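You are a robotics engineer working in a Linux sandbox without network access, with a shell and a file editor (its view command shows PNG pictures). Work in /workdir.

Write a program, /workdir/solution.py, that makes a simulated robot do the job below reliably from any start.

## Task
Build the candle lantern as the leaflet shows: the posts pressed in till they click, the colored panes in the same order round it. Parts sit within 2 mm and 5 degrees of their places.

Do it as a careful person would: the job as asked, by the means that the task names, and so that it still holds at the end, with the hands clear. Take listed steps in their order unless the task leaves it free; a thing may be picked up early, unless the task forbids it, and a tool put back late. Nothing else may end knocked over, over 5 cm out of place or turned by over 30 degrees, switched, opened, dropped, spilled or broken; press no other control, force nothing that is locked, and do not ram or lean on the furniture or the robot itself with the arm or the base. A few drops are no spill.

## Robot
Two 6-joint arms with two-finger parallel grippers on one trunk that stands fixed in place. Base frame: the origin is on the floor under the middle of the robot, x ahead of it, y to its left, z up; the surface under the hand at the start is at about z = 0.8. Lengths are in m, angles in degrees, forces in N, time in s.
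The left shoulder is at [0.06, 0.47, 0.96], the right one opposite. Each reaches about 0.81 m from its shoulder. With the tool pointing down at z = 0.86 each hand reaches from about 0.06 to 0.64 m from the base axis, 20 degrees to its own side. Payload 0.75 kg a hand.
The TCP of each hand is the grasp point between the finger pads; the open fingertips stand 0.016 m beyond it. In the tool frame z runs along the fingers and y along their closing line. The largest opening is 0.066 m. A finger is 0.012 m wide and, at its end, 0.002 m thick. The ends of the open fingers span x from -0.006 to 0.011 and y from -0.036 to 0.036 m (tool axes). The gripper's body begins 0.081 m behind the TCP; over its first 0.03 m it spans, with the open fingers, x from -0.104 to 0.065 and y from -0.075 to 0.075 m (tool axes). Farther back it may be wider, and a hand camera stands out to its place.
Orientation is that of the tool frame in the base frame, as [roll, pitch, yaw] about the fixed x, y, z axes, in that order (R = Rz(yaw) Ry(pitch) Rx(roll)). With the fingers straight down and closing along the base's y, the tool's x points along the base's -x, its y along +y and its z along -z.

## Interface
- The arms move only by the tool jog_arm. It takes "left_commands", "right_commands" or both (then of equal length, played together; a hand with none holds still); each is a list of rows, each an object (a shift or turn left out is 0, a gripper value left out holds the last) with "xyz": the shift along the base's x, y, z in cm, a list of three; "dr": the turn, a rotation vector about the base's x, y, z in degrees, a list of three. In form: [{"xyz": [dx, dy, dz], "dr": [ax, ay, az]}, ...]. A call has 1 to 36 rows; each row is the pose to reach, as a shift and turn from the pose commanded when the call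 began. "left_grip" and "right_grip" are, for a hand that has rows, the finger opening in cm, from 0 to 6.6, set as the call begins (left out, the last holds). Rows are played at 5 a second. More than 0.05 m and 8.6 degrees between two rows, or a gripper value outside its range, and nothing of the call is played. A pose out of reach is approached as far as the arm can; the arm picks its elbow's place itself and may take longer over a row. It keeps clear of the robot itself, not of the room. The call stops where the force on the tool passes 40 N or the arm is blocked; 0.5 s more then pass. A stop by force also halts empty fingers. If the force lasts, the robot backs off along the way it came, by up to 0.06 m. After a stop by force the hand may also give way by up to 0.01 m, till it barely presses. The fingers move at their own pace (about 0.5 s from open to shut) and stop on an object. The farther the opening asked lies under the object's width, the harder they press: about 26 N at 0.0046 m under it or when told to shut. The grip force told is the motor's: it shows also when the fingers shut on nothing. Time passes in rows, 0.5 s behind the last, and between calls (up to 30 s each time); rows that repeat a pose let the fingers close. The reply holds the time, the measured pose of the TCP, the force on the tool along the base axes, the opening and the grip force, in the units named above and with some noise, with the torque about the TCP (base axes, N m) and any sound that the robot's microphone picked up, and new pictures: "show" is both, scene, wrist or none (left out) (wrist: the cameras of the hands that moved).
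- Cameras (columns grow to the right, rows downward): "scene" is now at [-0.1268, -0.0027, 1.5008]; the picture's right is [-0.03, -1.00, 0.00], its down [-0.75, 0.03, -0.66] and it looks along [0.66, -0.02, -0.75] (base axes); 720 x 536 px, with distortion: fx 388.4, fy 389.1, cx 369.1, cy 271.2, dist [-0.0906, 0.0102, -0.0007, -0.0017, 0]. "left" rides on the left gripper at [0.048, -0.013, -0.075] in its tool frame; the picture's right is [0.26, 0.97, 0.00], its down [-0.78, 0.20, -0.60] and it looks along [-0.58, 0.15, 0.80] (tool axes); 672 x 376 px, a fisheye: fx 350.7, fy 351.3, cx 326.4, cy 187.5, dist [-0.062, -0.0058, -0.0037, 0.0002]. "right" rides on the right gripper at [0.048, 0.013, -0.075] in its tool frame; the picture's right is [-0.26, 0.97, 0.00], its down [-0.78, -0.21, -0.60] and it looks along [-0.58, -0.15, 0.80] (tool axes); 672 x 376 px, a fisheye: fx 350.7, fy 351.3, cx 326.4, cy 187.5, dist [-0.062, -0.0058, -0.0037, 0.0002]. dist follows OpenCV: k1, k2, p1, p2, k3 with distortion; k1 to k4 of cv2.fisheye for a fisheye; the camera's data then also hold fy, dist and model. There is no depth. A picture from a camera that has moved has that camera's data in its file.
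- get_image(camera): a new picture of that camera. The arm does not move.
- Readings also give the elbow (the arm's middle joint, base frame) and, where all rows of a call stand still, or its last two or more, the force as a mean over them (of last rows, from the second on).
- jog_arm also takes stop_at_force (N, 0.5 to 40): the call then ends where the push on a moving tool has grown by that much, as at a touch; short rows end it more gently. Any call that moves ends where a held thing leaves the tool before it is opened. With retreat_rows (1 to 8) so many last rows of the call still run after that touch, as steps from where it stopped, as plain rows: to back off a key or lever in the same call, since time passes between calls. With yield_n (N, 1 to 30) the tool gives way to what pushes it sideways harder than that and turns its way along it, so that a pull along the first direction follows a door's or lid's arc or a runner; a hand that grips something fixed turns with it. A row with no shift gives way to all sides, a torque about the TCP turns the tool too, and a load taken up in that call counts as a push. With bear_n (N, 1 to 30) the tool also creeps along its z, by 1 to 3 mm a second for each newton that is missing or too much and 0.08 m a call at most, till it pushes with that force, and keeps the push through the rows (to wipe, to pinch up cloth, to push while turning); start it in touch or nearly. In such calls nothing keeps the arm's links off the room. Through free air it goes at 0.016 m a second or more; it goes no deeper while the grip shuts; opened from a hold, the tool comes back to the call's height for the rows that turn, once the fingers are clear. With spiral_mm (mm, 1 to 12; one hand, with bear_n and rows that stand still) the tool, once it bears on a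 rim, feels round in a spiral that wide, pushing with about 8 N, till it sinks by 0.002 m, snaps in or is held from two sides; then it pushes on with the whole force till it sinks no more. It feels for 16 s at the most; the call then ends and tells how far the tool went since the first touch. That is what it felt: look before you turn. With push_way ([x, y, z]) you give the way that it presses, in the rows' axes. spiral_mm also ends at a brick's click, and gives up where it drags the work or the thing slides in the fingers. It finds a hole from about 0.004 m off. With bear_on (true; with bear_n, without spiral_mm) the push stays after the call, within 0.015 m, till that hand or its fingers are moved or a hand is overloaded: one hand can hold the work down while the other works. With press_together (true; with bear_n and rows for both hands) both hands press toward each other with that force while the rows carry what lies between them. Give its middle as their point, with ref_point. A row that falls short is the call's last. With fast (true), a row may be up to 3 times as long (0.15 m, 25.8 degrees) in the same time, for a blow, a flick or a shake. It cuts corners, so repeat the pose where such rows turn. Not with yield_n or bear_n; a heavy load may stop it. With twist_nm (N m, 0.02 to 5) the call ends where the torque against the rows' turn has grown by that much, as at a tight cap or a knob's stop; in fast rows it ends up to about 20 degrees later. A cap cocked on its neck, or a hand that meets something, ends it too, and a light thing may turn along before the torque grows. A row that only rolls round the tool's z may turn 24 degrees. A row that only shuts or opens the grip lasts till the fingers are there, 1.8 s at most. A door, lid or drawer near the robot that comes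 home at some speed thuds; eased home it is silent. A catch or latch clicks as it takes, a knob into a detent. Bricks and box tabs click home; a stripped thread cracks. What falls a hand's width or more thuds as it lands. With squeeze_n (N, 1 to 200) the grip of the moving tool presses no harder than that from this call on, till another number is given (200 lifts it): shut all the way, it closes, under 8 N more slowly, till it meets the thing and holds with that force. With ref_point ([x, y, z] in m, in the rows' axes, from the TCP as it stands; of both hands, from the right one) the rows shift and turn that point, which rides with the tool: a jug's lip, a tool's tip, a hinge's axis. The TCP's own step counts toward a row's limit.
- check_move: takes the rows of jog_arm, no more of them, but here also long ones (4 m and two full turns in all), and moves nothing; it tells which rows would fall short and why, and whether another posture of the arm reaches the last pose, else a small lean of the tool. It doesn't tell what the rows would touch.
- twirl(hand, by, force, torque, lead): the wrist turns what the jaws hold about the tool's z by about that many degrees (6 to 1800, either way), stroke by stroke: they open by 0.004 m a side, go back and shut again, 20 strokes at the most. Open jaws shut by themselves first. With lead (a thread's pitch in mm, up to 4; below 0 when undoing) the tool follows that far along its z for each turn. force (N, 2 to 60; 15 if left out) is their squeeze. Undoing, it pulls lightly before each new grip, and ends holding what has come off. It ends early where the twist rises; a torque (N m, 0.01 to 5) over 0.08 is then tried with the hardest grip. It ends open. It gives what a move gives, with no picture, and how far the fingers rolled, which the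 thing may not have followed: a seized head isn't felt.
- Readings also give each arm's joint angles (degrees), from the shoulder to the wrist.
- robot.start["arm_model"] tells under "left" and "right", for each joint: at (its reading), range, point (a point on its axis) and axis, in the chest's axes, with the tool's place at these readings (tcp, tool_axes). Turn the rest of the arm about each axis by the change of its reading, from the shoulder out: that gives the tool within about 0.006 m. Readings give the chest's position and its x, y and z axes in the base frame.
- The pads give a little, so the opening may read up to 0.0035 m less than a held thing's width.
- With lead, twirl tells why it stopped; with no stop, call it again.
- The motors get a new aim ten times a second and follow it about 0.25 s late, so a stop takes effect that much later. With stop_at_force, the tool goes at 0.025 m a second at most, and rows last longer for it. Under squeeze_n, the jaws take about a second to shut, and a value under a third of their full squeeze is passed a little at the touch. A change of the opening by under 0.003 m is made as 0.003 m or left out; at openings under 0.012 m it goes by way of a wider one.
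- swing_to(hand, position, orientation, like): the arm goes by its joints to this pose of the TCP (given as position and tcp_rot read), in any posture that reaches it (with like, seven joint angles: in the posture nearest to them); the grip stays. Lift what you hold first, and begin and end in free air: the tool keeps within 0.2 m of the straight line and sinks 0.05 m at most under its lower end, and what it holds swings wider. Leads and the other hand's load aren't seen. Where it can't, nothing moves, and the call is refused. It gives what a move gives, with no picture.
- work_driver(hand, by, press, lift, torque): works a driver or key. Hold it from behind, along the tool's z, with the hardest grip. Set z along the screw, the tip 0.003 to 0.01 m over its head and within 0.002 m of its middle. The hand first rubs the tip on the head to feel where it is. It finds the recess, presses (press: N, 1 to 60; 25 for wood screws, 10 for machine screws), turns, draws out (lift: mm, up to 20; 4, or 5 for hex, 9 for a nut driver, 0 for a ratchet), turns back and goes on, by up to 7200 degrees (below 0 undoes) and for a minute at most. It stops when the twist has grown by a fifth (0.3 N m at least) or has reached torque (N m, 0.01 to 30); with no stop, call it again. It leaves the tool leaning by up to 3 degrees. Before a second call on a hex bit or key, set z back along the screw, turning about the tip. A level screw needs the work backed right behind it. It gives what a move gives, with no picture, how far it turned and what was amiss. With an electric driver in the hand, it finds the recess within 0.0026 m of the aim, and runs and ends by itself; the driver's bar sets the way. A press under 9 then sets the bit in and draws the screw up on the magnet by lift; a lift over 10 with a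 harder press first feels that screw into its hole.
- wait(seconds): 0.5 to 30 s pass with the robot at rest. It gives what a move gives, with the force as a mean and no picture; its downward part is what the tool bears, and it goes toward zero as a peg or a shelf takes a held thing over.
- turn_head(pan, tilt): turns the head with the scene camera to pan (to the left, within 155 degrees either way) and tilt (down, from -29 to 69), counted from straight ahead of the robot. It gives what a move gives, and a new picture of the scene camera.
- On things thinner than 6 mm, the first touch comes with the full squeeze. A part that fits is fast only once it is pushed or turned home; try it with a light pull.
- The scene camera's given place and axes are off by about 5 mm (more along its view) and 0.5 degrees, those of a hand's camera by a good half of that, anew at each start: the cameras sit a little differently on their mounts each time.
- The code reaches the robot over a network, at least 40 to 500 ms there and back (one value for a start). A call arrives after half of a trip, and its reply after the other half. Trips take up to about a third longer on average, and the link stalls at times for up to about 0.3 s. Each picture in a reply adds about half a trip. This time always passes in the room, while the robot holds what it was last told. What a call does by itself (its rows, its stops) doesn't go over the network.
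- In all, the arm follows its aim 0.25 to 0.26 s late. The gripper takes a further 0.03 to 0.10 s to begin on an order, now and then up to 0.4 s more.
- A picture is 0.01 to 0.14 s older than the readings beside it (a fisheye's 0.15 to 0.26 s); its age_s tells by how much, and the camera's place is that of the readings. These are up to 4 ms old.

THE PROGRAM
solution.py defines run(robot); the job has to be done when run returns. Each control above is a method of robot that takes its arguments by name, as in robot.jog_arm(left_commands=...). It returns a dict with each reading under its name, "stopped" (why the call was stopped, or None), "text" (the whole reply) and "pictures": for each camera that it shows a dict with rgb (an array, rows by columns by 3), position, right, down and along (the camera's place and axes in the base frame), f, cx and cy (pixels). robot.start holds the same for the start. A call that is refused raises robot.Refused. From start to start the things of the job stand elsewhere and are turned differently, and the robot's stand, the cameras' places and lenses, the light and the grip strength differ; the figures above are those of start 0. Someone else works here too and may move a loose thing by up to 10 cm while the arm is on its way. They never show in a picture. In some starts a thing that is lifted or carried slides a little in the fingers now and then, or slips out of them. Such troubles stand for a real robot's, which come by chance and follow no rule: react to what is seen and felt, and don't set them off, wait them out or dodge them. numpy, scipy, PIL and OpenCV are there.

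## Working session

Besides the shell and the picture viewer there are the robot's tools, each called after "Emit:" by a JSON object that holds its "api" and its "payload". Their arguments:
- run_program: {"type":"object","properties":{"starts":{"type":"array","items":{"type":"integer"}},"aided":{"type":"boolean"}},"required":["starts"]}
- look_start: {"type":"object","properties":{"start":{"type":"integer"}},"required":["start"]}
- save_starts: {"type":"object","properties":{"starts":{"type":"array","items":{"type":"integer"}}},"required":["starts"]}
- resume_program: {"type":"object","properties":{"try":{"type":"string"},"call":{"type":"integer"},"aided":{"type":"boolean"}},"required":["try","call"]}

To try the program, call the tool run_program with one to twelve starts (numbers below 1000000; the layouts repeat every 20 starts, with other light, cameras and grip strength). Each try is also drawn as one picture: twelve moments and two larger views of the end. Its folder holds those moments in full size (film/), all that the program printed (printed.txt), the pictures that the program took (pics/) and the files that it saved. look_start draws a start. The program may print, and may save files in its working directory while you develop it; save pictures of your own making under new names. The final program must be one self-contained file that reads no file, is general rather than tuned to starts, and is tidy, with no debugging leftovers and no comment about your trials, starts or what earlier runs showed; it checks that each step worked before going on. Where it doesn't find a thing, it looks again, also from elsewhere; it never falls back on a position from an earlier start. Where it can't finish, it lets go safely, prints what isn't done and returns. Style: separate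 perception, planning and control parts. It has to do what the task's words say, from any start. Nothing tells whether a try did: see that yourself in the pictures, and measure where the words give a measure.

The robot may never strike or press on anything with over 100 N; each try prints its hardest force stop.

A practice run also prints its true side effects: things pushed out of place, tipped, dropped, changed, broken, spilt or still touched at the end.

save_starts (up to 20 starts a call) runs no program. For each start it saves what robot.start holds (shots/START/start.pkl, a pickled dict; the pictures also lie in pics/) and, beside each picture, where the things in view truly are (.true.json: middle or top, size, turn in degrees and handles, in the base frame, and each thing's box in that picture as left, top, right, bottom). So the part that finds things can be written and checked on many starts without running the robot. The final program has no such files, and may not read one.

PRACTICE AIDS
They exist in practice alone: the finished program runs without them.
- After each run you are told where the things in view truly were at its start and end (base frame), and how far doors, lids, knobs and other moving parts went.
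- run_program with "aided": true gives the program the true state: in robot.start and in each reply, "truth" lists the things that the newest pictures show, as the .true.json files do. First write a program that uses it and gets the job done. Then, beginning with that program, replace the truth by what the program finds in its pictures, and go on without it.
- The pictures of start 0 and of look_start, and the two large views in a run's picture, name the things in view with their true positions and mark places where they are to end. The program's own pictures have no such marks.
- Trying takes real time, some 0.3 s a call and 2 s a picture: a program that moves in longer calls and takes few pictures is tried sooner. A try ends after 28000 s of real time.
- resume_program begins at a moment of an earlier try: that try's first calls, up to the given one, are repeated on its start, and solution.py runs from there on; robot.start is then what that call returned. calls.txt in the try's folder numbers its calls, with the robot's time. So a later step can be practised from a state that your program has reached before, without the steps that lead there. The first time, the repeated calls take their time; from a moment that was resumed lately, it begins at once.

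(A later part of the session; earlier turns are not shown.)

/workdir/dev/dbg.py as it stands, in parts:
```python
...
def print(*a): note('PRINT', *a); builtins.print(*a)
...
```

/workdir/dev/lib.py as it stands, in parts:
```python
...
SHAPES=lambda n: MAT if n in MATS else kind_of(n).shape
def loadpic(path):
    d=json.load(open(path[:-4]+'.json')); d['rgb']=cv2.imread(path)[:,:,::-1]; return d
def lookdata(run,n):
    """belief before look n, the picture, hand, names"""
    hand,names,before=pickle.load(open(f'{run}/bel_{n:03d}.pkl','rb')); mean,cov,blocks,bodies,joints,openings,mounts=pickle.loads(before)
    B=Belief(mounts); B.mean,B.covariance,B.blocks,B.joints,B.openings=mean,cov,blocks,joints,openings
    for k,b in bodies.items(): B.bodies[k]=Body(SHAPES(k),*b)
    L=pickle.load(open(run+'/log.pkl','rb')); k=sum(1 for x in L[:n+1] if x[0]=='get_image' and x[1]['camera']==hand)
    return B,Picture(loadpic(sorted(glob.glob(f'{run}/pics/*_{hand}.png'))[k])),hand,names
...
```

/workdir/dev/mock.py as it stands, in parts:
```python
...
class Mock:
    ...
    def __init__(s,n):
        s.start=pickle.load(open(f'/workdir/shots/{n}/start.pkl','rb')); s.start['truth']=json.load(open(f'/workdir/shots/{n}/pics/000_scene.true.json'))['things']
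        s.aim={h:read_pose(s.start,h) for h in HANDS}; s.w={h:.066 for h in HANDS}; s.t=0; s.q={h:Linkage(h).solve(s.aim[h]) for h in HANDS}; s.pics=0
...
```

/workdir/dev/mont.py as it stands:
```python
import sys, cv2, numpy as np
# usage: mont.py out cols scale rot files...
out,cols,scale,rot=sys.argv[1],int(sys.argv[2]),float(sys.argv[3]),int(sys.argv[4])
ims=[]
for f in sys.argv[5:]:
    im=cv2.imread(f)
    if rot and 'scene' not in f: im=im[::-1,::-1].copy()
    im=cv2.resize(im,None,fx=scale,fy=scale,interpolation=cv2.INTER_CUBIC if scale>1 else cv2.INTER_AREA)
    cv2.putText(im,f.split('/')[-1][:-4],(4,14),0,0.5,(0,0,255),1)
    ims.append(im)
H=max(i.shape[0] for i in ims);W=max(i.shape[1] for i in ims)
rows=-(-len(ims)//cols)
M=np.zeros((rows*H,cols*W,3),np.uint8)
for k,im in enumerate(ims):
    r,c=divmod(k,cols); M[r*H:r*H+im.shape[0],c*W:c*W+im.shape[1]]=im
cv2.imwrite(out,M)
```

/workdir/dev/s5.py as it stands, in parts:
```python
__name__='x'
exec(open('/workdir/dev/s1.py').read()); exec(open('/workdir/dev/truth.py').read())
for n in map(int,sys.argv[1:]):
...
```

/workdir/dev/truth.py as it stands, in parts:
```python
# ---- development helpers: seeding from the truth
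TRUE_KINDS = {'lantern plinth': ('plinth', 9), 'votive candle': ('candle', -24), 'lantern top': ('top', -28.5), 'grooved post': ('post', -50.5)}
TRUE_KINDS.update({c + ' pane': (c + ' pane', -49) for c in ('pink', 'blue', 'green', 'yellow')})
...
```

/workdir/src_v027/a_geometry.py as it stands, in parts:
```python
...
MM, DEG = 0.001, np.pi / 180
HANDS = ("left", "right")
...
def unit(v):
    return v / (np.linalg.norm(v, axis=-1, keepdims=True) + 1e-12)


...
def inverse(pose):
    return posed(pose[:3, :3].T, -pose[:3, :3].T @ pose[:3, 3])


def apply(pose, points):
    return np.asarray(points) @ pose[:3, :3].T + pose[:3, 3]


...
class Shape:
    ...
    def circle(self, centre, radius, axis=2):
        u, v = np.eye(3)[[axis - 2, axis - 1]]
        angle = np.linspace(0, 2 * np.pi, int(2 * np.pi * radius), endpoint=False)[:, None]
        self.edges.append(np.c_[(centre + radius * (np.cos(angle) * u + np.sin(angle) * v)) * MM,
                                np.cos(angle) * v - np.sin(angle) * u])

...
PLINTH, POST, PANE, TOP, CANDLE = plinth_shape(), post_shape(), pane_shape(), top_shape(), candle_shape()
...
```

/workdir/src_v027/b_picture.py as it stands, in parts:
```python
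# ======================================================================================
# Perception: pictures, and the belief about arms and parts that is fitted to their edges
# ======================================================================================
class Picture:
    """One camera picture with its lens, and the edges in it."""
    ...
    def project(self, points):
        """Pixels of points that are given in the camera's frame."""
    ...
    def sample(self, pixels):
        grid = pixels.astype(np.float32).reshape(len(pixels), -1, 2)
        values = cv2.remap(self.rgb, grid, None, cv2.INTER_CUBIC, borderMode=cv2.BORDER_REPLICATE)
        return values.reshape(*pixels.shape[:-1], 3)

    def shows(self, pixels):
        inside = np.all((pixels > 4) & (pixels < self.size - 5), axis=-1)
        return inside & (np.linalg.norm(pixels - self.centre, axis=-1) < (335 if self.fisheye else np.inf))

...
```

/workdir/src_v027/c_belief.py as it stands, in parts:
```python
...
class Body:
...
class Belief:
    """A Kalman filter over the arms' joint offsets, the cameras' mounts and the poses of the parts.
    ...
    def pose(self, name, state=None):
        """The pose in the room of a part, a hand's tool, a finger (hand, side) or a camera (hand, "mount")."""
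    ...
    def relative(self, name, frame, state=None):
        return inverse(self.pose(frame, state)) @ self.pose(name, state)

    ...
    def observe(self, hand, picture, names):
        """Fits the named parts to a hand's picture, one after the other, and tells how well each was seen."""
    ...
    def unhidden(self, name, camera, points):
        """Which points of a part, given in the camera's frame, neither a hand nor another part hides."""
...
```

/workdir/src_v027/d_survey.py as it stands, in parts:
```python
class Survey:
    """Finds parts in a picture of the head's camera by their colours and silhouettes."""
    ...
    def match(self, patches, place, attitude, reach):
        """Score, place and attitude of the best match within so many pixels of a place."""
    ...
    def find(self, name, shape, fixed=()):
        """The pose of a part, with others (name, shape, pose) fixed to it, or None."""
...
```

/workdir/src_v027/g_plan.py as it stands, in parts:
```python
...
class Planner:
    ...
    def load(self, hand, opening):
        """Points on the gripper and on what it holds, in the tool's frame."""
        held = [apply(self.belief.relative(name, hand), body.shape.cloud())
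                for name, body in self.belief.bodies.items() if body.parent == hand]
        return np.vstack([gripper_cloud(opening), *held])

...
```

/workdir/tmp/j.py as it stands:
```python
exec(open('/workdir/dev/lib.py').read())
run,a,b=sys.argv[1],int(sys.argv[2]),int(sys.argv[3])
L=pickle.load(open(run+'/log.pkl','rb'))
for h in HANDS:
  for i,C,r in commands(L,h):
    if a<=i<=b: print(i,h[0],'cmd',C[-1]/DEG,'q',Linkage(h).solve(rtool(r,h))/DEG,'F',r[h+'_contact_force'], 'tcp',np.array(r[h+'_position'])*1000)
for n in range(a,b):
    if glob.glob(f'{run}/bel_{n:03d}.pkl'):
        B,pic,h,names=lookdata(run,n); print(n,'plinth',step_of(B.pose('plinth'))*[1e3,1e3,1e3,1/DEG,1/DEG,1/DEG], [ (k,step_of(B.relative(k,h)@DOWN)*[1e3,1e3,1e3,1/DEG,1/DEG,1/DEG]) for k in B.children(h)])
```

```bash
cd /workdir && python3 tmp/j.py runs/027_start79 84 100; python3 tmp/j.py runs/027_start79 146 163;  sed -n 72,81p runs/027_start79/out.txt | cut -c1-200; sed -n 135,144p runs/027_start79/out.txt | cut -c1-200
```

```text
85 l cmd [42.84 58.47 27.93 -8.63 82.6  48.35] q [43.09 60.29 27.52 -8.53 82.81 48.32] F [4.5, -5.1, 0.3] tcp [534.8  66.2 872.9]
88 l cmd [43.11 58.07 30.44 -8.66 80.46 48.8 ] q [43.07 59.47 30.4  -8.52 80.71 48.69] F [4.8, -5.0, 3.0] tcp [534.1  66.9 866.3]
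91 l cmd [42.8  57.9  29.18 -7.97 81.19 48.46] q [42.8  59.4  29.7  -7.77 81.26 48.32] F [1.9, -3.1, -0.6] tcp [534.7  66.9 870.4]
94 l cmd [42.75 58.5  28.2  -7.78 81.8  48.32] q [42.75 60.59 27.45 -7.67 82.67 48.23] F [7.1, -5.7, 0.8] tcp [535.3  66.6 869.7]
97 l cmd [42.77 59.2  26.61 -7.84 82.83 48.18] q [42.74 60.47 26.79 -7.7  83.21 47.92] F [6.5, -6.7, 5.4] tcp [535.8  66.5 874.6]
100 r cmd [-29.52 -17.19 102.86   2.31  92.96 -27.67] q [-29.31 -17.09 103.09   2.39  93.32 -27.38] F [-1.2, 2.0, 0.8] tcp [ 300.2 -595.3 1085.5]
84 plinth [478.98 117.43 818.08   0.32  -0.22  93.53] [('first post', array([10.89, -0.  , 44.19, -0.02, 11.58, -1.58]))]
86 plinth [478.97 117.41 818.09   0.32  -0.21  93.53] []
87 plinth [478.91 117.34 818.09   0.32  -0.21  93.51] [('first post', array([10.9 , -0.01, 44.16, -0.02, 11.6 , -1.55]))]
89 plinth [478.89 117.34 818.08   0.32  -0.2   93.49] []
90 plinth [478.82 117.36 818.09   0.34  -0.21  93.49] [('first post', array([10.9 , -0.01, 44.15, -0.01, 11.6 , -1.52]))]
92 plinth [478.78 117.41 818.09   0.35  -0.2   93.49] []
93 plinth [478.8  117.45 818.08   0.36  -0.2   93.49] [('first post', array([10.7 , -0.08, 44.9 ,  0.13, 11.05, -1.53]))]
95 plinth [478.79 117.48 818.09   0.37  -0.21  93.49] []
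96 plinth [478.81 117.51 818.09   0.38  -0.21  93.49] [('first post', array([10.73, -0.08, 44.59,  0.13, 11.1 , -1.49]))]
98 plinth [478.91 117.45 818.11   0.38  -0.22  93.49] []
99 plinth [478.91 117.45 818.11   0.39  -0.23  93.49] [('first post', array([10.63, -0.06, 44.5 ,  0.11, 11.03, -1.44]))]
147 l cmd [42.91 58.99 28.45 -7.89 81.55 48.61] q [42.78 59.04 29.66 -7.6  81.3  48.81] F [2.4, -1.8, 5.7] tcp [534.8  66.2 874.5]
148 l cmd [42.66 58.98 26.55 -7.72 83.31 48.81] q [42.74 59.34 27.51 -7.62 83.02 48.82] F [1.8, -1.9, 2.3] tcp [535.6  66.3 882.7]
151 l cmd [42.75 58.77 29.07 -7.74 81.12 48.82] q [42.73 59.68 29.24 -7.59 81.51 48.9 ] F [2.6, -2.6, 2.3] tcp [534.9  66.8 869.8]
154 l cmd [42.83 58.08 29.2  -7.94 80.66 49.26] q [42.78 58.39 30.73 -7.82 80.03 49.25] F [-0.2, 0.1, 1.3] tcp [536.6  65.5 876.2]
157 l cmd [42.93 57.13 31.36 -8.31 78.94 49.67] q [42.89 57.73 32.32 -8.31 79.01 49.56] F [-9.8, 9.6, -0.7] tcp [536.2  66.3 874.9]
160 l cmd [42.9  56.83 31.77 -8.2  78.76 49.71] q [42.88 57.67 32.46 -8.3  78.9  49.84] F [-9.7, 8.8, -1.4] tcp [536.3  66.4 874.8]
163 r cmd [-29.56 -17.16 102.86   2.32  92.95 -27.57] q [-29.47 -16.71 103.37   2.34  92.97 -27.46] F [-1.1, 2.0, 0.0] tcp [ 300.8 -596.7 1082.2]
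146 plinth [478.46 118.11 817.75   0.38  -0.11  93.46] [('first post', array([10.76,  0.09, 44.13, -0.03, 11.56, -0.72]))]
149 plinth [478.53 117.99 817.83   0.37  -0.1   93.47] []
150 plinth [478.42 118.07 817.82   0.38  -0.11  93.53] [('first post', array([10.78,  0.08, 44.01, -0.02, 11.59, -0.72]))]
152 plinth [478.5  118.14 817.84   0.38  -0.1   93.46] []
153 plinth [478.45 118.11 817.83   0.4   -0.11  93.49] [('first post', array([10.79,  0.08, 43.97, -0.02, 11.61, -0.71]))]
155 plinth [478.41 118.15 817.84   0.4   -0.11  93.47] []
156 plinth [478.36 118.1  817.83   0.41  -0.11  93.49] [('first post', array([10.8 ,  0.08, 43.92, -0.02, 11.62, -0.7 ]))]
158 plinth [478.38 118.1  817.85   0.41  -0.1   93.49] []
159 plinth [478.3  118.13 817.85   0.42  -0.1   93.5 ] [('first post', array([10.98,  0.21, 43.53, -0.21, 12.  , -0.58]))]
161 plinth [478.34 118.11 817.86   0.41  -0.09  93.49] []
162 plinth [478.31 118.11 817.85   0.43  -0.1   93.5 ] [('first post', array([10.96,  0.2 , 43.51, -0.18, 12.06, -0.53]))]
  look 83 right plinth:98/0.97 first post:28/0.93
  look 84 left first post:276/0.89 plinth:119/0.98
  hover [[0.44, -1.45, 3.7], [0.44, -1.45, 3.79]] side 0.74 dq [-0.07 -0.2   0.51  0.   -0.07  0.  ]
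  look 86 right plinth:99/0.97 first post:24/0.83
  look 87 left first post:273/0.92 plinth:116/0.99
  hover [[-0.04, 0.25, -2.23], [-0.04, 0.24, -2.19]] side 0.16 dq [ 0.   -0.88  0.78  0.   -0.27  0.32]
  SINK [0. 0.] [[-0.64, 0.86, -8.84], [-0.64, 0.86, -8.8]] F [ 4.8 -5.   3. ] free 0.3 q [43.07 59.47 30.4  -8.52 80.71 48.69]
  look 89 right plinth:95/0.98 first post:22/0.91
  look 90 left first post:269/0.90 plinth:113/1.00
  seen [[-0.22, 0.19, -10.02], [-0.22, 0.17, -9.93]]
  look 146 left first post:278/0.90 plinth:117/1.00
  hover [[-0.88, 0.95, 0.83], [-0.88, 0.97, 0.83]] side 0.08 dq [ 0.01  0.87 -2.12  0.    1.34 -0.26]
  SINK [-0.25  0.24] [[0.62, -1.0, -1.22], [0.62, -1.03, -1.21]] F [ 2.4 -1.8  5.7] free -0.1 q [42.78 59.04 29.66 -7.6  81.3  48.81]
  look 149 right plinth:97/0.99 first post:27/0.81
  look 150 left first post:276/0.91 plinth:117/0.97
  hover [[1.36, -1.35, 7.69], [1.36, -1.33, 7.72]] side 0.01 dq [ 0.   -0.1   1.05  0.   -0.5   0.  ]
  SINK [0. 0.] [[0.33, -0.49, -5.11], [0.33, -0.49, -5.14]] F [ 2.6 -2.6  2.3] free 2.3 q [42.73 59.68 29.24 -7.59 81.51 48.9 ]
  look 152 right plinth:94/0.99 first post:21/0.71
  look 153 left first post:272/0.88 plinth:113/0.99
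  seen [[0.55, -0.37, -4.94], [0.55, -0.38, -4.96]]
```

```bash
cd /workdir && python3 - <<'E'
import glob,re,collections,numpy as np
S=collections.defaultdict(list)
for f in glob.glob('runs/02[3-7]_*/out.txt'):
    for l in open(f):
        m=re.match(r"RESULT (.*) Sighting\(points=(\d+), match=([\d.]+)\)",l)
        if m: S[m[1].split()[-1]].append((round(float(m[3]),2),int(m[2]),f.split('/')[1]))
for k,v in S.items():
    v.sort(); print(k,len(v),'median',v[len(v)//2][:2],'minpts',sorted(x[1] for x in v)[:8],v[:14])
E
grep -n "green pane" runs/027_start79/out.txt | cut -c1-200 | head -20
```

```text
candle 40 median (0.86, 43) minpts [33, 33, 36, 36, 37, 37, 37, 38] [(0.35, 55, '027_start71'), (0.39, 41, '027_start71'), (0.49, 55, '027_start71'), (0.59, 54, '027_start71'), (0.73, 33, '025_start15'), (0.74, 39, '023_start30'), (0.76, 38, '027_start74'), (0.76, 41, '023_start21'), (0.77, 44, '027_start79'), (0.78, 40, '025_start3'), (0.79, 38, '027_start61'), (0.8, 44, '027_start70'), (0.81, 36, '027_start68'), (0.81, 42, '027_start71')]
post 151 median (0.95, 88) minpts [49, 55, 59, 65, 70, 70, 71, 71] [(0.25, 182, '025_start27'), (0.39, 111, '025_start27'), (0.65, 93, '025_start27'), (0.78, 55, '027_start77'), (0.8, 59, '027_start79'), (0.8, 96, '025_start3'), (0.85, 154, '025_start5'), (0.85, 181, '025_start27'), (0.86, 70, '027_start79'), (0.86, 85, '026_start72'), (0.86, 93, '027_start71'), (0.86, 95, '027_start60'), (0.86, 95, '027_start64'), (0.87, 82, '024_start32')]
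pane 131 median (1.0, 18) minpts [10, 10, 10, 11, 11, 12, 12, 12] [(0.0, 10, '025_start22'), (0.0, 10, '025_start3'), (0.0, 10, '025_start5'), (0.0, 11, '025_start9'), (0.0, 11, '027_start60'), (0.78, 18, '023_start30'), (0.78, 27, '027_start79'), (0.78, 37, '024_start13'), (0.8, 15, '025_start58'), (0.81, 16, '023_start30'), (0.84, 19, '027_start70'), (0.84, 25, '024_start17'), (0.84, 38, '025_start22'), (0.85, 13, '027_start78')]
top 31 median (0.95, 238) minpts [200, 210, 214, 217, 218, 220, 220, 222] [(0.89, 247, '023_start21'), (0.9, 217, '025_start22'), (0.91, 214, '025_start20'), (0.92, 220, '027_start71'), (0.92, 243, '027_start73'), (0.92, 250, '024_start19'), (0.93, 227, '027_start79'), (0.93, 245, '023_start35'), (0.93, 245, '025_start15'), (0.93, 298, '025_start24'), (0.94, 200, '024_start13'), (0.94, 210, '025_start26'), (0.94, 218, '027_start60'), (0.95, 220, '025_start16')]
2:survey {'post mat': '[529.07 378.4  808.  ] mm [0. 0. 0.] deg', 'pane mat': '[ 536.78 -202.89  808.  ] mm [0. 0. 3.] deg', 'plinth': '[533.63  91.46 818.  ] mm [ 0.  0. 63.] deg', 'top': '[547.62 -8
96:survey {'post mat': '[529.06 378.4  808.  ] mm [0. 0. 0.] deg', 'pane mat': '[ 536.79 -202.89  808.  ] mm [0. 0. 3.] deg', 'plinth': '[488.67 122.44 818.  ] mm [0. 0. 2.] deg', 'top': '[547.62 -83.
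159:survey {'post mat': '[529.06 378.4  808.  ] mm [0. 0. 0.] deg', 'pane mat': '[ 536.79 -202.89  808.  ] mm [0. 0. 3.] deg', 'plinth': '[488.67 122.44 818.  ] mm [0. 0. 2.] deg', 'top': '[547.62 -83
363:  look 390 right pink pane:99/0.91 green pane:65/0.72 blue pane:50/1.00
364:  look 392 right pink pane:107/0.99 green pane:86/0.99 blue pane:0/0.00
394:  look 424 right blue pane:77/0.78 green pane:82/0.63 yellow pane:113/0.96
395:  look 426 right blue pane:0/0.00 green pane:117/0.70 yellow pane:108/0.96
420:===== green pane
445:hold green pane [-17.54   0.    89.72] mm [  0. -35.   0.] deg tilt 35
446:  look 486 right green pane:101/0.32 yellow pane:58/0.97
447:PRINT While fitting the green pane: the green pane is not where it was.
448:===== green pane
449:survey {'post mat': '[528.12 380.29 808.  ] mm [ 0.  0. -1.] deg', 'pane mat': '[ 536.79 -202.89  808.  ] mm [0. 0. 3.] deg', 'plinth': '[490.87  55.34 818.  ] mm [  0.   0. -84.] deg', 'top': '[5
454:hold green pane [-17.54   0.    89.72] mm [  0. -35.   0.] deg tilt 35
455:  look 497 right green pane:103/0.92 yellow pane:70/0.99
456:  look 499 right green pane:112/0.87 yellow pane:88/0.94
457:reach green pane [-0.9  -0.51  1.33] mm [ 0.  -0.2  0.1] deg
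459:  look 503 right green pane:105/0.93
462:  look 506 left plinth:462/0.97 green pane:95/0.94
463:  look 508 left plinth:455/0.96 green pane:99/0.94
```

View /workdir/runs/027_start79/ov_486_right.jpg

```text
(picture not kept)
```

```bash
cd /workdir && for n in 2 96 159; do sed -n ${n}p runs/027_start79/out.txt | grep -o "'[a-z]* pane': '[^']*'" | tr '\n' ' '; echo; done; cat > tmp/g.py <<'E'
exec(open('/workdir/dev/lib.py').read())
run='/workdir/runs/027_start79'
for n in (390,392,396,424,426,430,486):
    if not glob.glob(f'{run}/bel_{n:03d}.pkl'): continue
    B,pic,h,names=lookdata(run,n); print(n,names,[(k[:2],(B.pose(k)[:3,3]/MM).round(0).tolist(), np.sqrt(np.diag(B.covariance)[B.blocks[k]][:2]).round(4).tolist()) for k in B.bodies if k.endswith('pane')])
E
python3 tmp/g.py; python3 dev/mont.py tmp/m.png 2 0.6 0 runs/027_start79/ov_390_right.jpg runs/027_start79/ov_392_right.jpg runs/027_start79/ov_424_right.jpg runs/027_start79/ov_426_right.jpg
```

```text
'yellow pane': '[ 461.31 -275.21  808.  ] mm [ 0.  0. 93.] deg' 'green pane': '[ 551.09 -265.5   808.  ] mm [ 0.  0. 93.] deg' 'blue pane': '[ 509.5  -271.52  808.  ] mm [ 0.  0. 93.] deg' 'pink pane': '[ 610.7  -269.29  808.  ] mm [ 0.  0. 93.] deg' 
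'yellow pane': '[ 461.32 -275.21  808.  ] mm [ 0.  0. 93.] deg' 'green pane': '[ 551.09 -265.5   808.  ] mm [ 0.  0. 93.] deg' 'blue pane': '[ 509.51 -271.52  808.  ] mm [ 0.  0. 93.] deg' 'pink pane': '[ 610.7  -269.29  808.  ] mm [ 0.  0. 93.] deg' 
'yellow pane': '[ 458.05 -273.14  808.  ] mm [ 0.  0. 93.] deg' 'green pane': '[ 551.09 -265.5   808.  ] mm [ 0.  0. 93.] deg' 'blue pane': '[ 509.51 -271.52  808.  ] mm [ 0.  0. 93.] deg' 'pink pane': '[ 610.7  -269.29  808.  ] mm [ 0.  0. 93.] deg' 
390 ('pink pane', 'green pane', 'blue pane') [('ye', [444.0, -280.0, 808.0], [0.0043, 0.0043]), ('gr', [537.0, -272.0, 808.0], [0.0043, 0.0043]), ('bl', [495.0, -278.0, 808.0], [0.0043, 0.0043]), ('pi', [597.0, -276.0, 808.0], [0.0043, 0.0043])]
392 ('pink pane', 'green pane', 'blue pane') [('ye', [444.0, -280.0, 808.0], [0.0042, 0.0042]), ('gr', [527.0, -278.0, 808.0], [0.001, 0.0018]), ('bl', [503.0, -280.0, 808.0], [0.0015, 0.0024]), ('pi', [602.0, -275.0, 807.0], [0.0006, 0.0024])]
396 ('pink pane',) [('ye', [444.0, -280.0, 808.0], [0.0042, 0.0042]), ('gr', [511.0, -291.0, 810.0], [0.0012, 0.0016]), ('bl', [503.0, -280.0, 808.0], [0.0015, 0.0023]), ('pi', [601.0, -274.0, 828.0], [0.001, 0.0005])]
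424 ('blue pane', 'green pane', 'yellow pane') [('ye', [444.0, -281.0, 808.0], [0.0042, 0.0042]), ('gr', [511.0, -291.0, 810.0], [0.0012, 0.0016]), ('bl', [503.0, -280.0, 808.0], [0.0015, 0.0023]), ('pi', [490.0, 9.0, 818.0], [0.0003, 0.0003])]
426 ('blue pane', 'green pane', 'yellow pane') [('ye', [448.0, -287.0, 806.0], [0.0006, 0.0011]), ('gr', [502.0, -272.0, 809.0], [0.0006, 0.0018]), ('bl', [501.0, -276.0, 808.0], [0.0006, 0.0021]), ('pi', [490.0, 9.0, 818.0], [0.0003, 0.0003])]
430 ('blue pane',) [('ye', [446.0, -291.0, 806.0], [0.0005, 0.0009]), ('gr', [502.0, -275.0, 809.0], [0.0004, 0.0012]), ('bl', [502.0, -278.0, 832.0], [0.001, 0.0005]), ('pi', [490.0, 9.0, 818.0], [0.0003, 0.0003])]
486 ('green pane', 'yellow pane') [('ye', [446.0, -291.0, 806.0], [0.0005, 0.0009]), ('gr', [502.0, -275.0, 809.0], [0.0004, 0.0012]), ('bl', [528.0, 54.0, 818.0], [0.0003, 0.0003]), ('pi', [477.0, 98.0, 818.0], [0.0003, 0.0003])]
```

View /workdir/tmp/m.png

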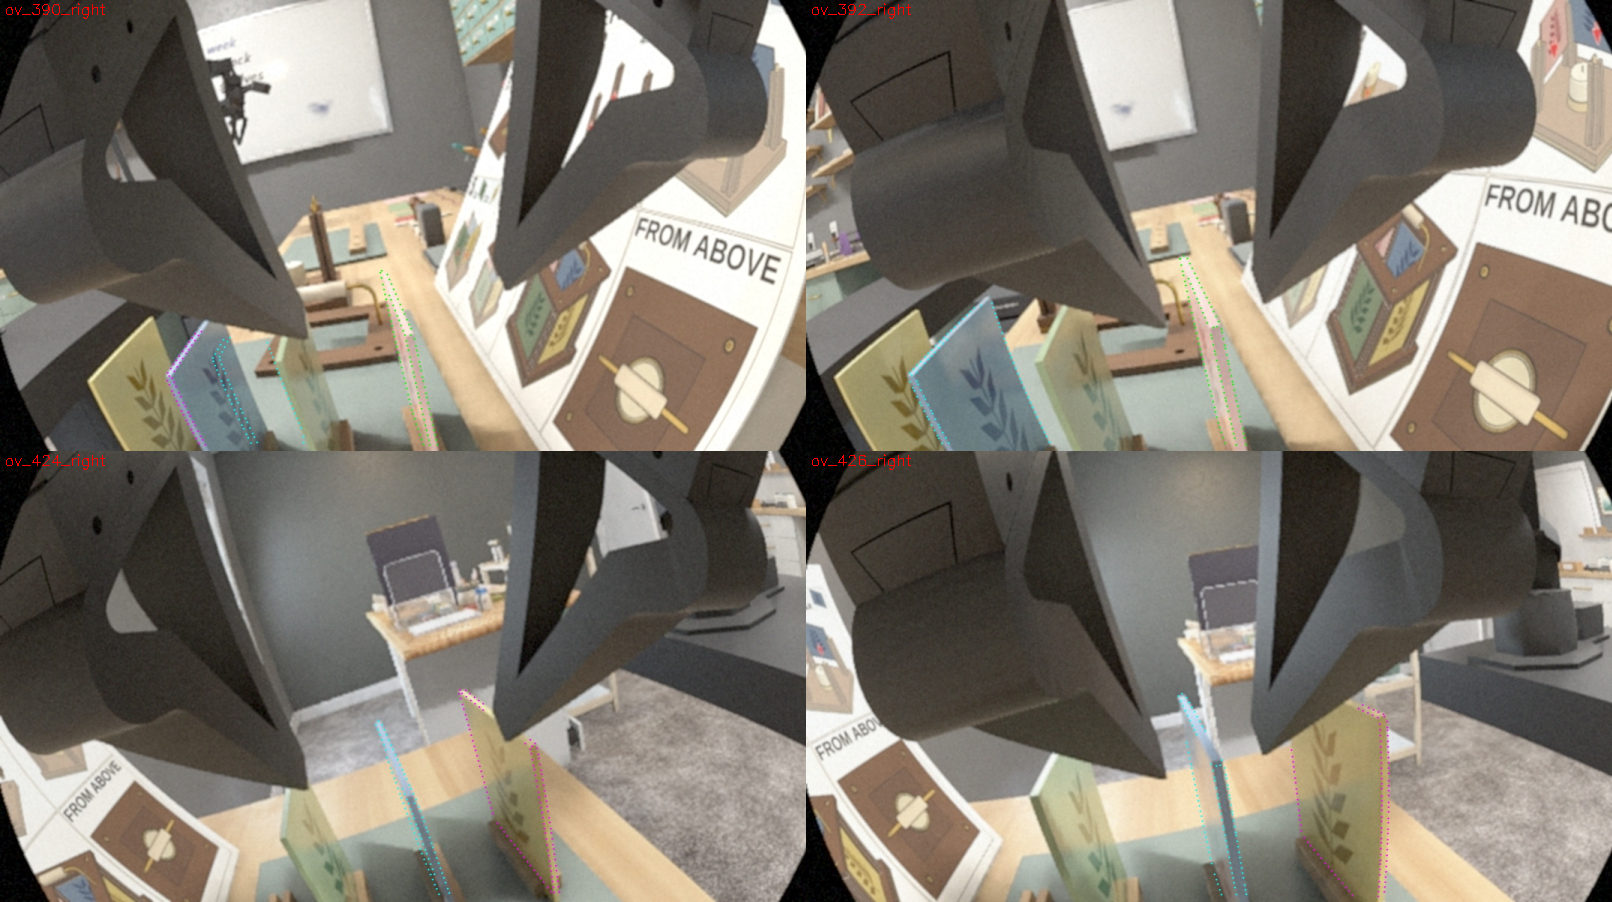

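```bash
cd /workdir && cat > tmp/pc.py <<'E'
exec(open('/workdir/dev/lib.py').read())
import re,os
rows=[]
FACE=np.mgrid[-36:37:6,0:1,14:93:6].reshape(3,-1).T*MM
for run in sorted(glob.glob('/workdir/runs/02[57]_*')):
    L=pickle.load(open(run+'/log.pkl','rb')); pics={h:sorted(glob.glob(f'{run}/pics/*_{h}.png')) for h in HANDS}
    lines=[l for l in open(run+'/out.txt') if l.startswith('  look') and ' pane:' in l]
    for l in lines:
        n=int(l.split()[1])
        hand,names,before=pickle.load(open(f'{run}/bel_{n:03d}.pkl','rb')); mean,cov,blocks,bodies,joints,openings,mounts=pickle.loads(before)
        B=Belief(mounts); B.mean,B.covariance,B.blocks,B.joints,B.openings=mean,cov,blocks,joints,openings
        for k,b in bodies.items(): B.bodies[k]=Body(SHAPES(k),*b)
        held=[k for k in names if k.endswith('pane') and B.bodies[k].parent in HANDS]
        if held and n%5: continue
        k=sum(1 for x in L[:n+1] if x[0]=='get_image' and x[1]['camera']==hand)
        pic=Picture(loadpic(pics[hand][k])); seen=B.observe(hand,pic,names); cam=(hand,'mount')
        for name in names:
            if name.endswith('pane') and seen[name]:
                T=B.relative(name,cam); eye=inverse(T)[:3,3]; P=apply(T,FACE+Y*1.5*MM*np.sign(eye[1])); px=pic.project(P)
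                ok=pic.shows(px)&B.unhidden(name,cam,P)
                graze=abs(unit(eye-[0,0,.05])[1])
                if ok.sum()>=5:
                    lg=np.log(pic.sample(px[ok]).clip(0)+8)@Survey.FEATURES
                    rows.append((run[-11:],n,hand,name.split()[0],str(B.bodies[name].parent),int(ok.sum()),graze,*np.median(lg,0)))
    print(run,len(rows),flush=True)
pickle.dump(rows,open('/workdir/tmp/pc.pkl','wb'))
E
timeout 570 python3 tmp/pc.py | tail -2
```

```text
/workdir/runs/027_start78 771
/workdir/runs/027_start79 800
```

```bash
cd /workdir && cat > tmp/pc2.py <<'E'
import pickle,numpy as np,cv2
R=pickle.load(open('tmp/pc.pkl','rb'))
C={'pink':(.31,-.02),'blue':(-.09,.22),'green':(-.05,-.21),'yellow':(.21,-.47)}
ims=[]
for lo,hi in ((0,.1),(.1,.25),(.25,1.1)):
    im=np.full((600,500,3),255,np.uint8); bad=0;n=0
    for r in R:
        if lo<=r[6]<hi:
            col={'pink':(200,0,255),'blue':(255,0,0),'green':(0,160,0),'yellow':(0,190,220)}[r[3]]
            cv2.circle(im,(int(200+r[7]*500),int(220-r[8]*450)),3,col,-1 if r[4]=='None' else 1)
            best=min(C,key=lambda c:np.hypot(C[c][0]-r[7],C[c][1]-r[8])); n+=1
            if best!=r[3]: bad+=1; print(r[:6],np.round(r[6:],2),best)
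    for c in C.values(): cv2.drawMarker(im,(int(200+c[0]*500),int(220-c[1]*450)),(0,0,0))
    cv2.putText(im,f'graze {lo}-{hi}: {bad}/{n}',(5,15),0,.5,(0,0,0)); ims.append(im)
cv2.imwrite('tmp/m.png',np.hstack(ims))
E
python3 tmp/pc2.py | head -40
```

```text
('025_start16', 284, 'right', 'blue', 'None', 181) [ 0.05  0.09 -0.05  5.1 ] green
('025_start16', 286, 'right', 'blue', 'None', 175) [ 0.07  0.05 -0.03  5.05] green
('025_start20', 330, 'right', 'blue', 'None', 182) [ 0.07 -0.01 -0.01  4.68] green
('025_start20', 332, 'right', 'blue', 'None', 182) [ 0.08 -0.01 -0.    4.73] green
('025_start20', 364, 'right', 'green', 'None', 178) [ 0.06  0.13 -0.35  5.17] yellow
('025_start20', 366, 'right', 'green', 'None', 174) [ 0.07  0.1  -0.34  5.12] yellow
('025_start24', 239, 'right', 'blue', 'None', 163) [ 0.05  0.11 -0.11  4.91] green
('025_start24', 241, 'right', 'blue', 'None', 147) [ 0.07  0.11 -0.08  4.9 ] green
('025_start24', 245, 'right', 'blue', 'right', 87) [ 0.1   0.16 -0.16  4.94] pink
('025_start24', 255, 'right', 'blue', 'right', 88) [ 0.1   0.14 -0.13  5.06] pink
('025_start24', 277, 'right', 'green', 'None', 176) [ 0.06  0.08 -0.36  5.12] yellow
('025_start24', 295, 'right', 'green', 'right', 77) [ 0.1   0.11 -0.39  5.04] yellow
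('025_start24', 305, 'right', 'green', 'right', 77) [ 0.1   0.1  -0.39  4.96] yellow
('025_start26', 371, 'right', 'blue', 'None', 182) [ 0.02  0.08 -0.09  4.81] green
('025_start26', 373, 'right', 'blue', 'None', 182) [ 0.07  0.08 -0.05  5.15] green
('025_start26', 390, 'right', 'blue', 'right', 45) [ 0.08  0.08 -0.    5.17] pink
('025_start27', 385, 'right', 'blue', 'None', 182) [ 0.07  0.13 -0.07  5.26] pink
('025_start27', 387, 'right', 'blue', 'None', 182) [ 0.08  0.11 -0.06  5.15] pink
('025_start27', 416, 'right', 'green', 'None', 182) [ 0.07  0.09 -0.33  5.37] yellow
('025_start27', 458, 'right', 'yellow', 'None', 182) [ 0.09  0.04 -0.36  5.52] green
('/025_start3', 269, 'right', 'blue', 'None', 169) [ 0.06  0.06 -0.08  5.05] green
('/025_start3', 271, 'right', 'blue', 'None', 159) [ 0.08  0.07 -0.08  5.09] green
('/025_start3', 312, 'right', 'green', 'None', 182) [ 0.05  0.08 -0.37  5.22] yellow
('/025_start5', 330, 'right', 'blue', 'right', 61) [ 0.1   0.02 -0.    4.68] green
('/025_start5', 340, 'right', 'blue', 'right', 54) [0.09 0.07 0.02 5.13] pink
('/025_start5', 345, 'left', 'blue', 'right', 158) [ 0.06 -0.03 -0.02  4.52] green
('025_start52', 318, 'right', 'blue', 'None', 172) [ 0.07  0.   -0.03  4.93] green
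('025_start52', 320, 'right', 'blue', 'None', 159) [ 0.09  0.01 -0.03  4.93] green
('025_start58', 318, 'right', 'blue', 'None', 157) [ 0.02  0.02 -0.05  4.96] green
('025_start58', 320, 'right', 'blue', 'None', 147) [ 0.08  0.01 -0.02  4.91] green
('025_start58', 400, 'right', 'yellow', 'right', 84) [ 0.1   0.1  -0.2   4.89] green
('025_start58', 415, 'right', 'yellow', 'right', 83) [ 0.1   0.1  -0.2   4.89] green
('/025_start9', 298, 'right', 'blue', 'None', 180) [ 0.08  0.12 -0.12  4.99] green
('/025_start9', 300, 'right', 'blue', 'None', 172) [ 0.08  0.05 -0.04  5.  ] green
('027_start60', 302, 'right', 'blue', 'None', 182) [ 0.05  0.02 -0.03  4.7 ] green
('027_start60', 304, 'right', 'blue', 'None', 182) [ 0.06 -0.02 -0.02  4.77] green
('027_start60', 325, 'right', 'blue', 'right', 49) [ 0.09  0.13 -0.06  5.16] pink
('027_start61', 350, 'right', 'blue', 'right', 99) [ 0.09  0.07 -0.02  5.26] green
('027_start64', 266, 'right', 'blue', 'None', 181) [ 0.07  0.11 -0.08  4.81] green
('027_start64', 268, 'right', 'blue', 'None', 173) [ 0.08  0.07 -0.06  4.9 ] greenException ignored on flushing sys.stdout:
BrokenPipeError: [Errno 32] Broken pipe
```

View /workdir/tmp/m.png

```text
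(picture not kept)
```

```bash
cd /workdir && cat > tmp/sv.py <<'E'
exec(open('/workdir/dev/lib.py').read()); exec(open('/workdir/dev/truth.py').read())
out=[]
for n in range(int(sys.argv[1]),60,2):
    st=pickle.load(open(f'/workdir/shots/{n}/start.pkl','rb')); tr=json.load(open(f'/workdir/shots/{n}/pics/000_scene.true.json'))['things']
    S=Survey(Picture(st['pictures']['scene']))
    if not S.mats: print(n,'no mats'); continue
    S.find('plinth',PLINTH); S.find('top',TOP)
    row={}
    for c in ('yellow','green','blue','pink'):
        T=S.find(c+' pane',PANE); t=[t for t in tr if t['name']==c+' pane']
        if T is not None and t: row[c]=(apply(inverse(S.mats[1]),T[:3,3])[:2]/MM,(T[:2,3]-t[0]['centre'][:2])/MM,(apply(S.mats[1],[{'yellow':-.075,'blue':-.025,'green':.025,'pink':.075}[c],-.065,0])[:2]-t[0]['centre'][:2])/MM)
    posts=[S.find('a post',POST) for k in range(4)]
    row['posts']=np.array(sorted([apply(inverse(S.mats[0]),T[:3,3])[:2]/MM for T in posts if T is not None],key=lambda p:p[1]))
    pl=[t for t in tr if t['name']=='lantern plinth']
    out.append((n,row))
pickle.dump(out,open(f'/workdir/tmp/sv{sys.argv[1]}.pkl','wb'))
E
(timeout 560 python3 tmp/sv.py 0 & timeout 560 python3 tmp/sv.py 1; wait); python3 - <<'E'
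import pickle,numpy as np
np.set_printoptions(precision=1,suppress=True,linewidth=200)
R=pickle.load(open('/workdir/tmp/sv0.pkl','rb'))+pickle.load(open('/workdir/tmp/sv1.pkl','rb'))
for c in ('yellow','blue','green','pink'):
    A=np.array([r[c] for n,r in R if c in r]); print(c,len(A),'in mat',A[:,0].mean(0),A[:,0].std(0),'range',A[:,0].min(0),A[:,0].max(0),'| err',A[:,1].mean(0),A[:,1].std(0),'| slot err',A[:,2].mean(0),A[:,2].std(0))
P=np.array([r['posts'] for n,r in R if len(r['posts'])==4]); print(len(P),P.mean(0).tolist(),P.std(0).round(1).tolist(),np.abs(P-P.mean(0)).max(0).round(1).tolist())
E
```

```text
yellow 60 in mat [-79.4 -64.4] [2.3 2.4] range [-84.4 -70.7] [-75.  -59.6] | err [3.3 1.2] [8.1 6.5] | slot err [7.6 0.5] [7.5 5.8]
blue 60 in mat [-26.2 -65.9] [4.1 3.1] range [-32.3 -76.6] [ -8.7 -59.4] | err [ 6.4 -0. ] [8.6 6.5] | slot err [7.6 0.8] [7.5 5.9]
green 59 in mat [ 26.4 -36. ] [ 25.2 155.1] range [ 16.1 -79.5] [164.2 793.6] | err [ 8.4 30.1] [ 23.8 155.6] | slot err [7.5 1.1] [7.5 6. ]
pink 56 in mat [ 72.7 -66.6] [3.5 3.9] range [ 56.8 -89.5] [ 78.7 -62.6] | err [ 5.1 -0.1] [8.8 7.3] | slot err [7.3 1.5] [7.5 6.4]
60 [[64.40679543629618, -139.07474515598895], [54.9712274687608, -37.858120739381], [52.62029619486005, 34.44569323950056], [55.80975463938674, 106.21724646981325]] [[44.1, 149.2], [17.0, 14.9], [4.8, 2.8], [4.2, 3.8]] [[204.2, 652.3], [122.6, 70.8], [10.2, 5.7], [12.1, 10.0]]
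```

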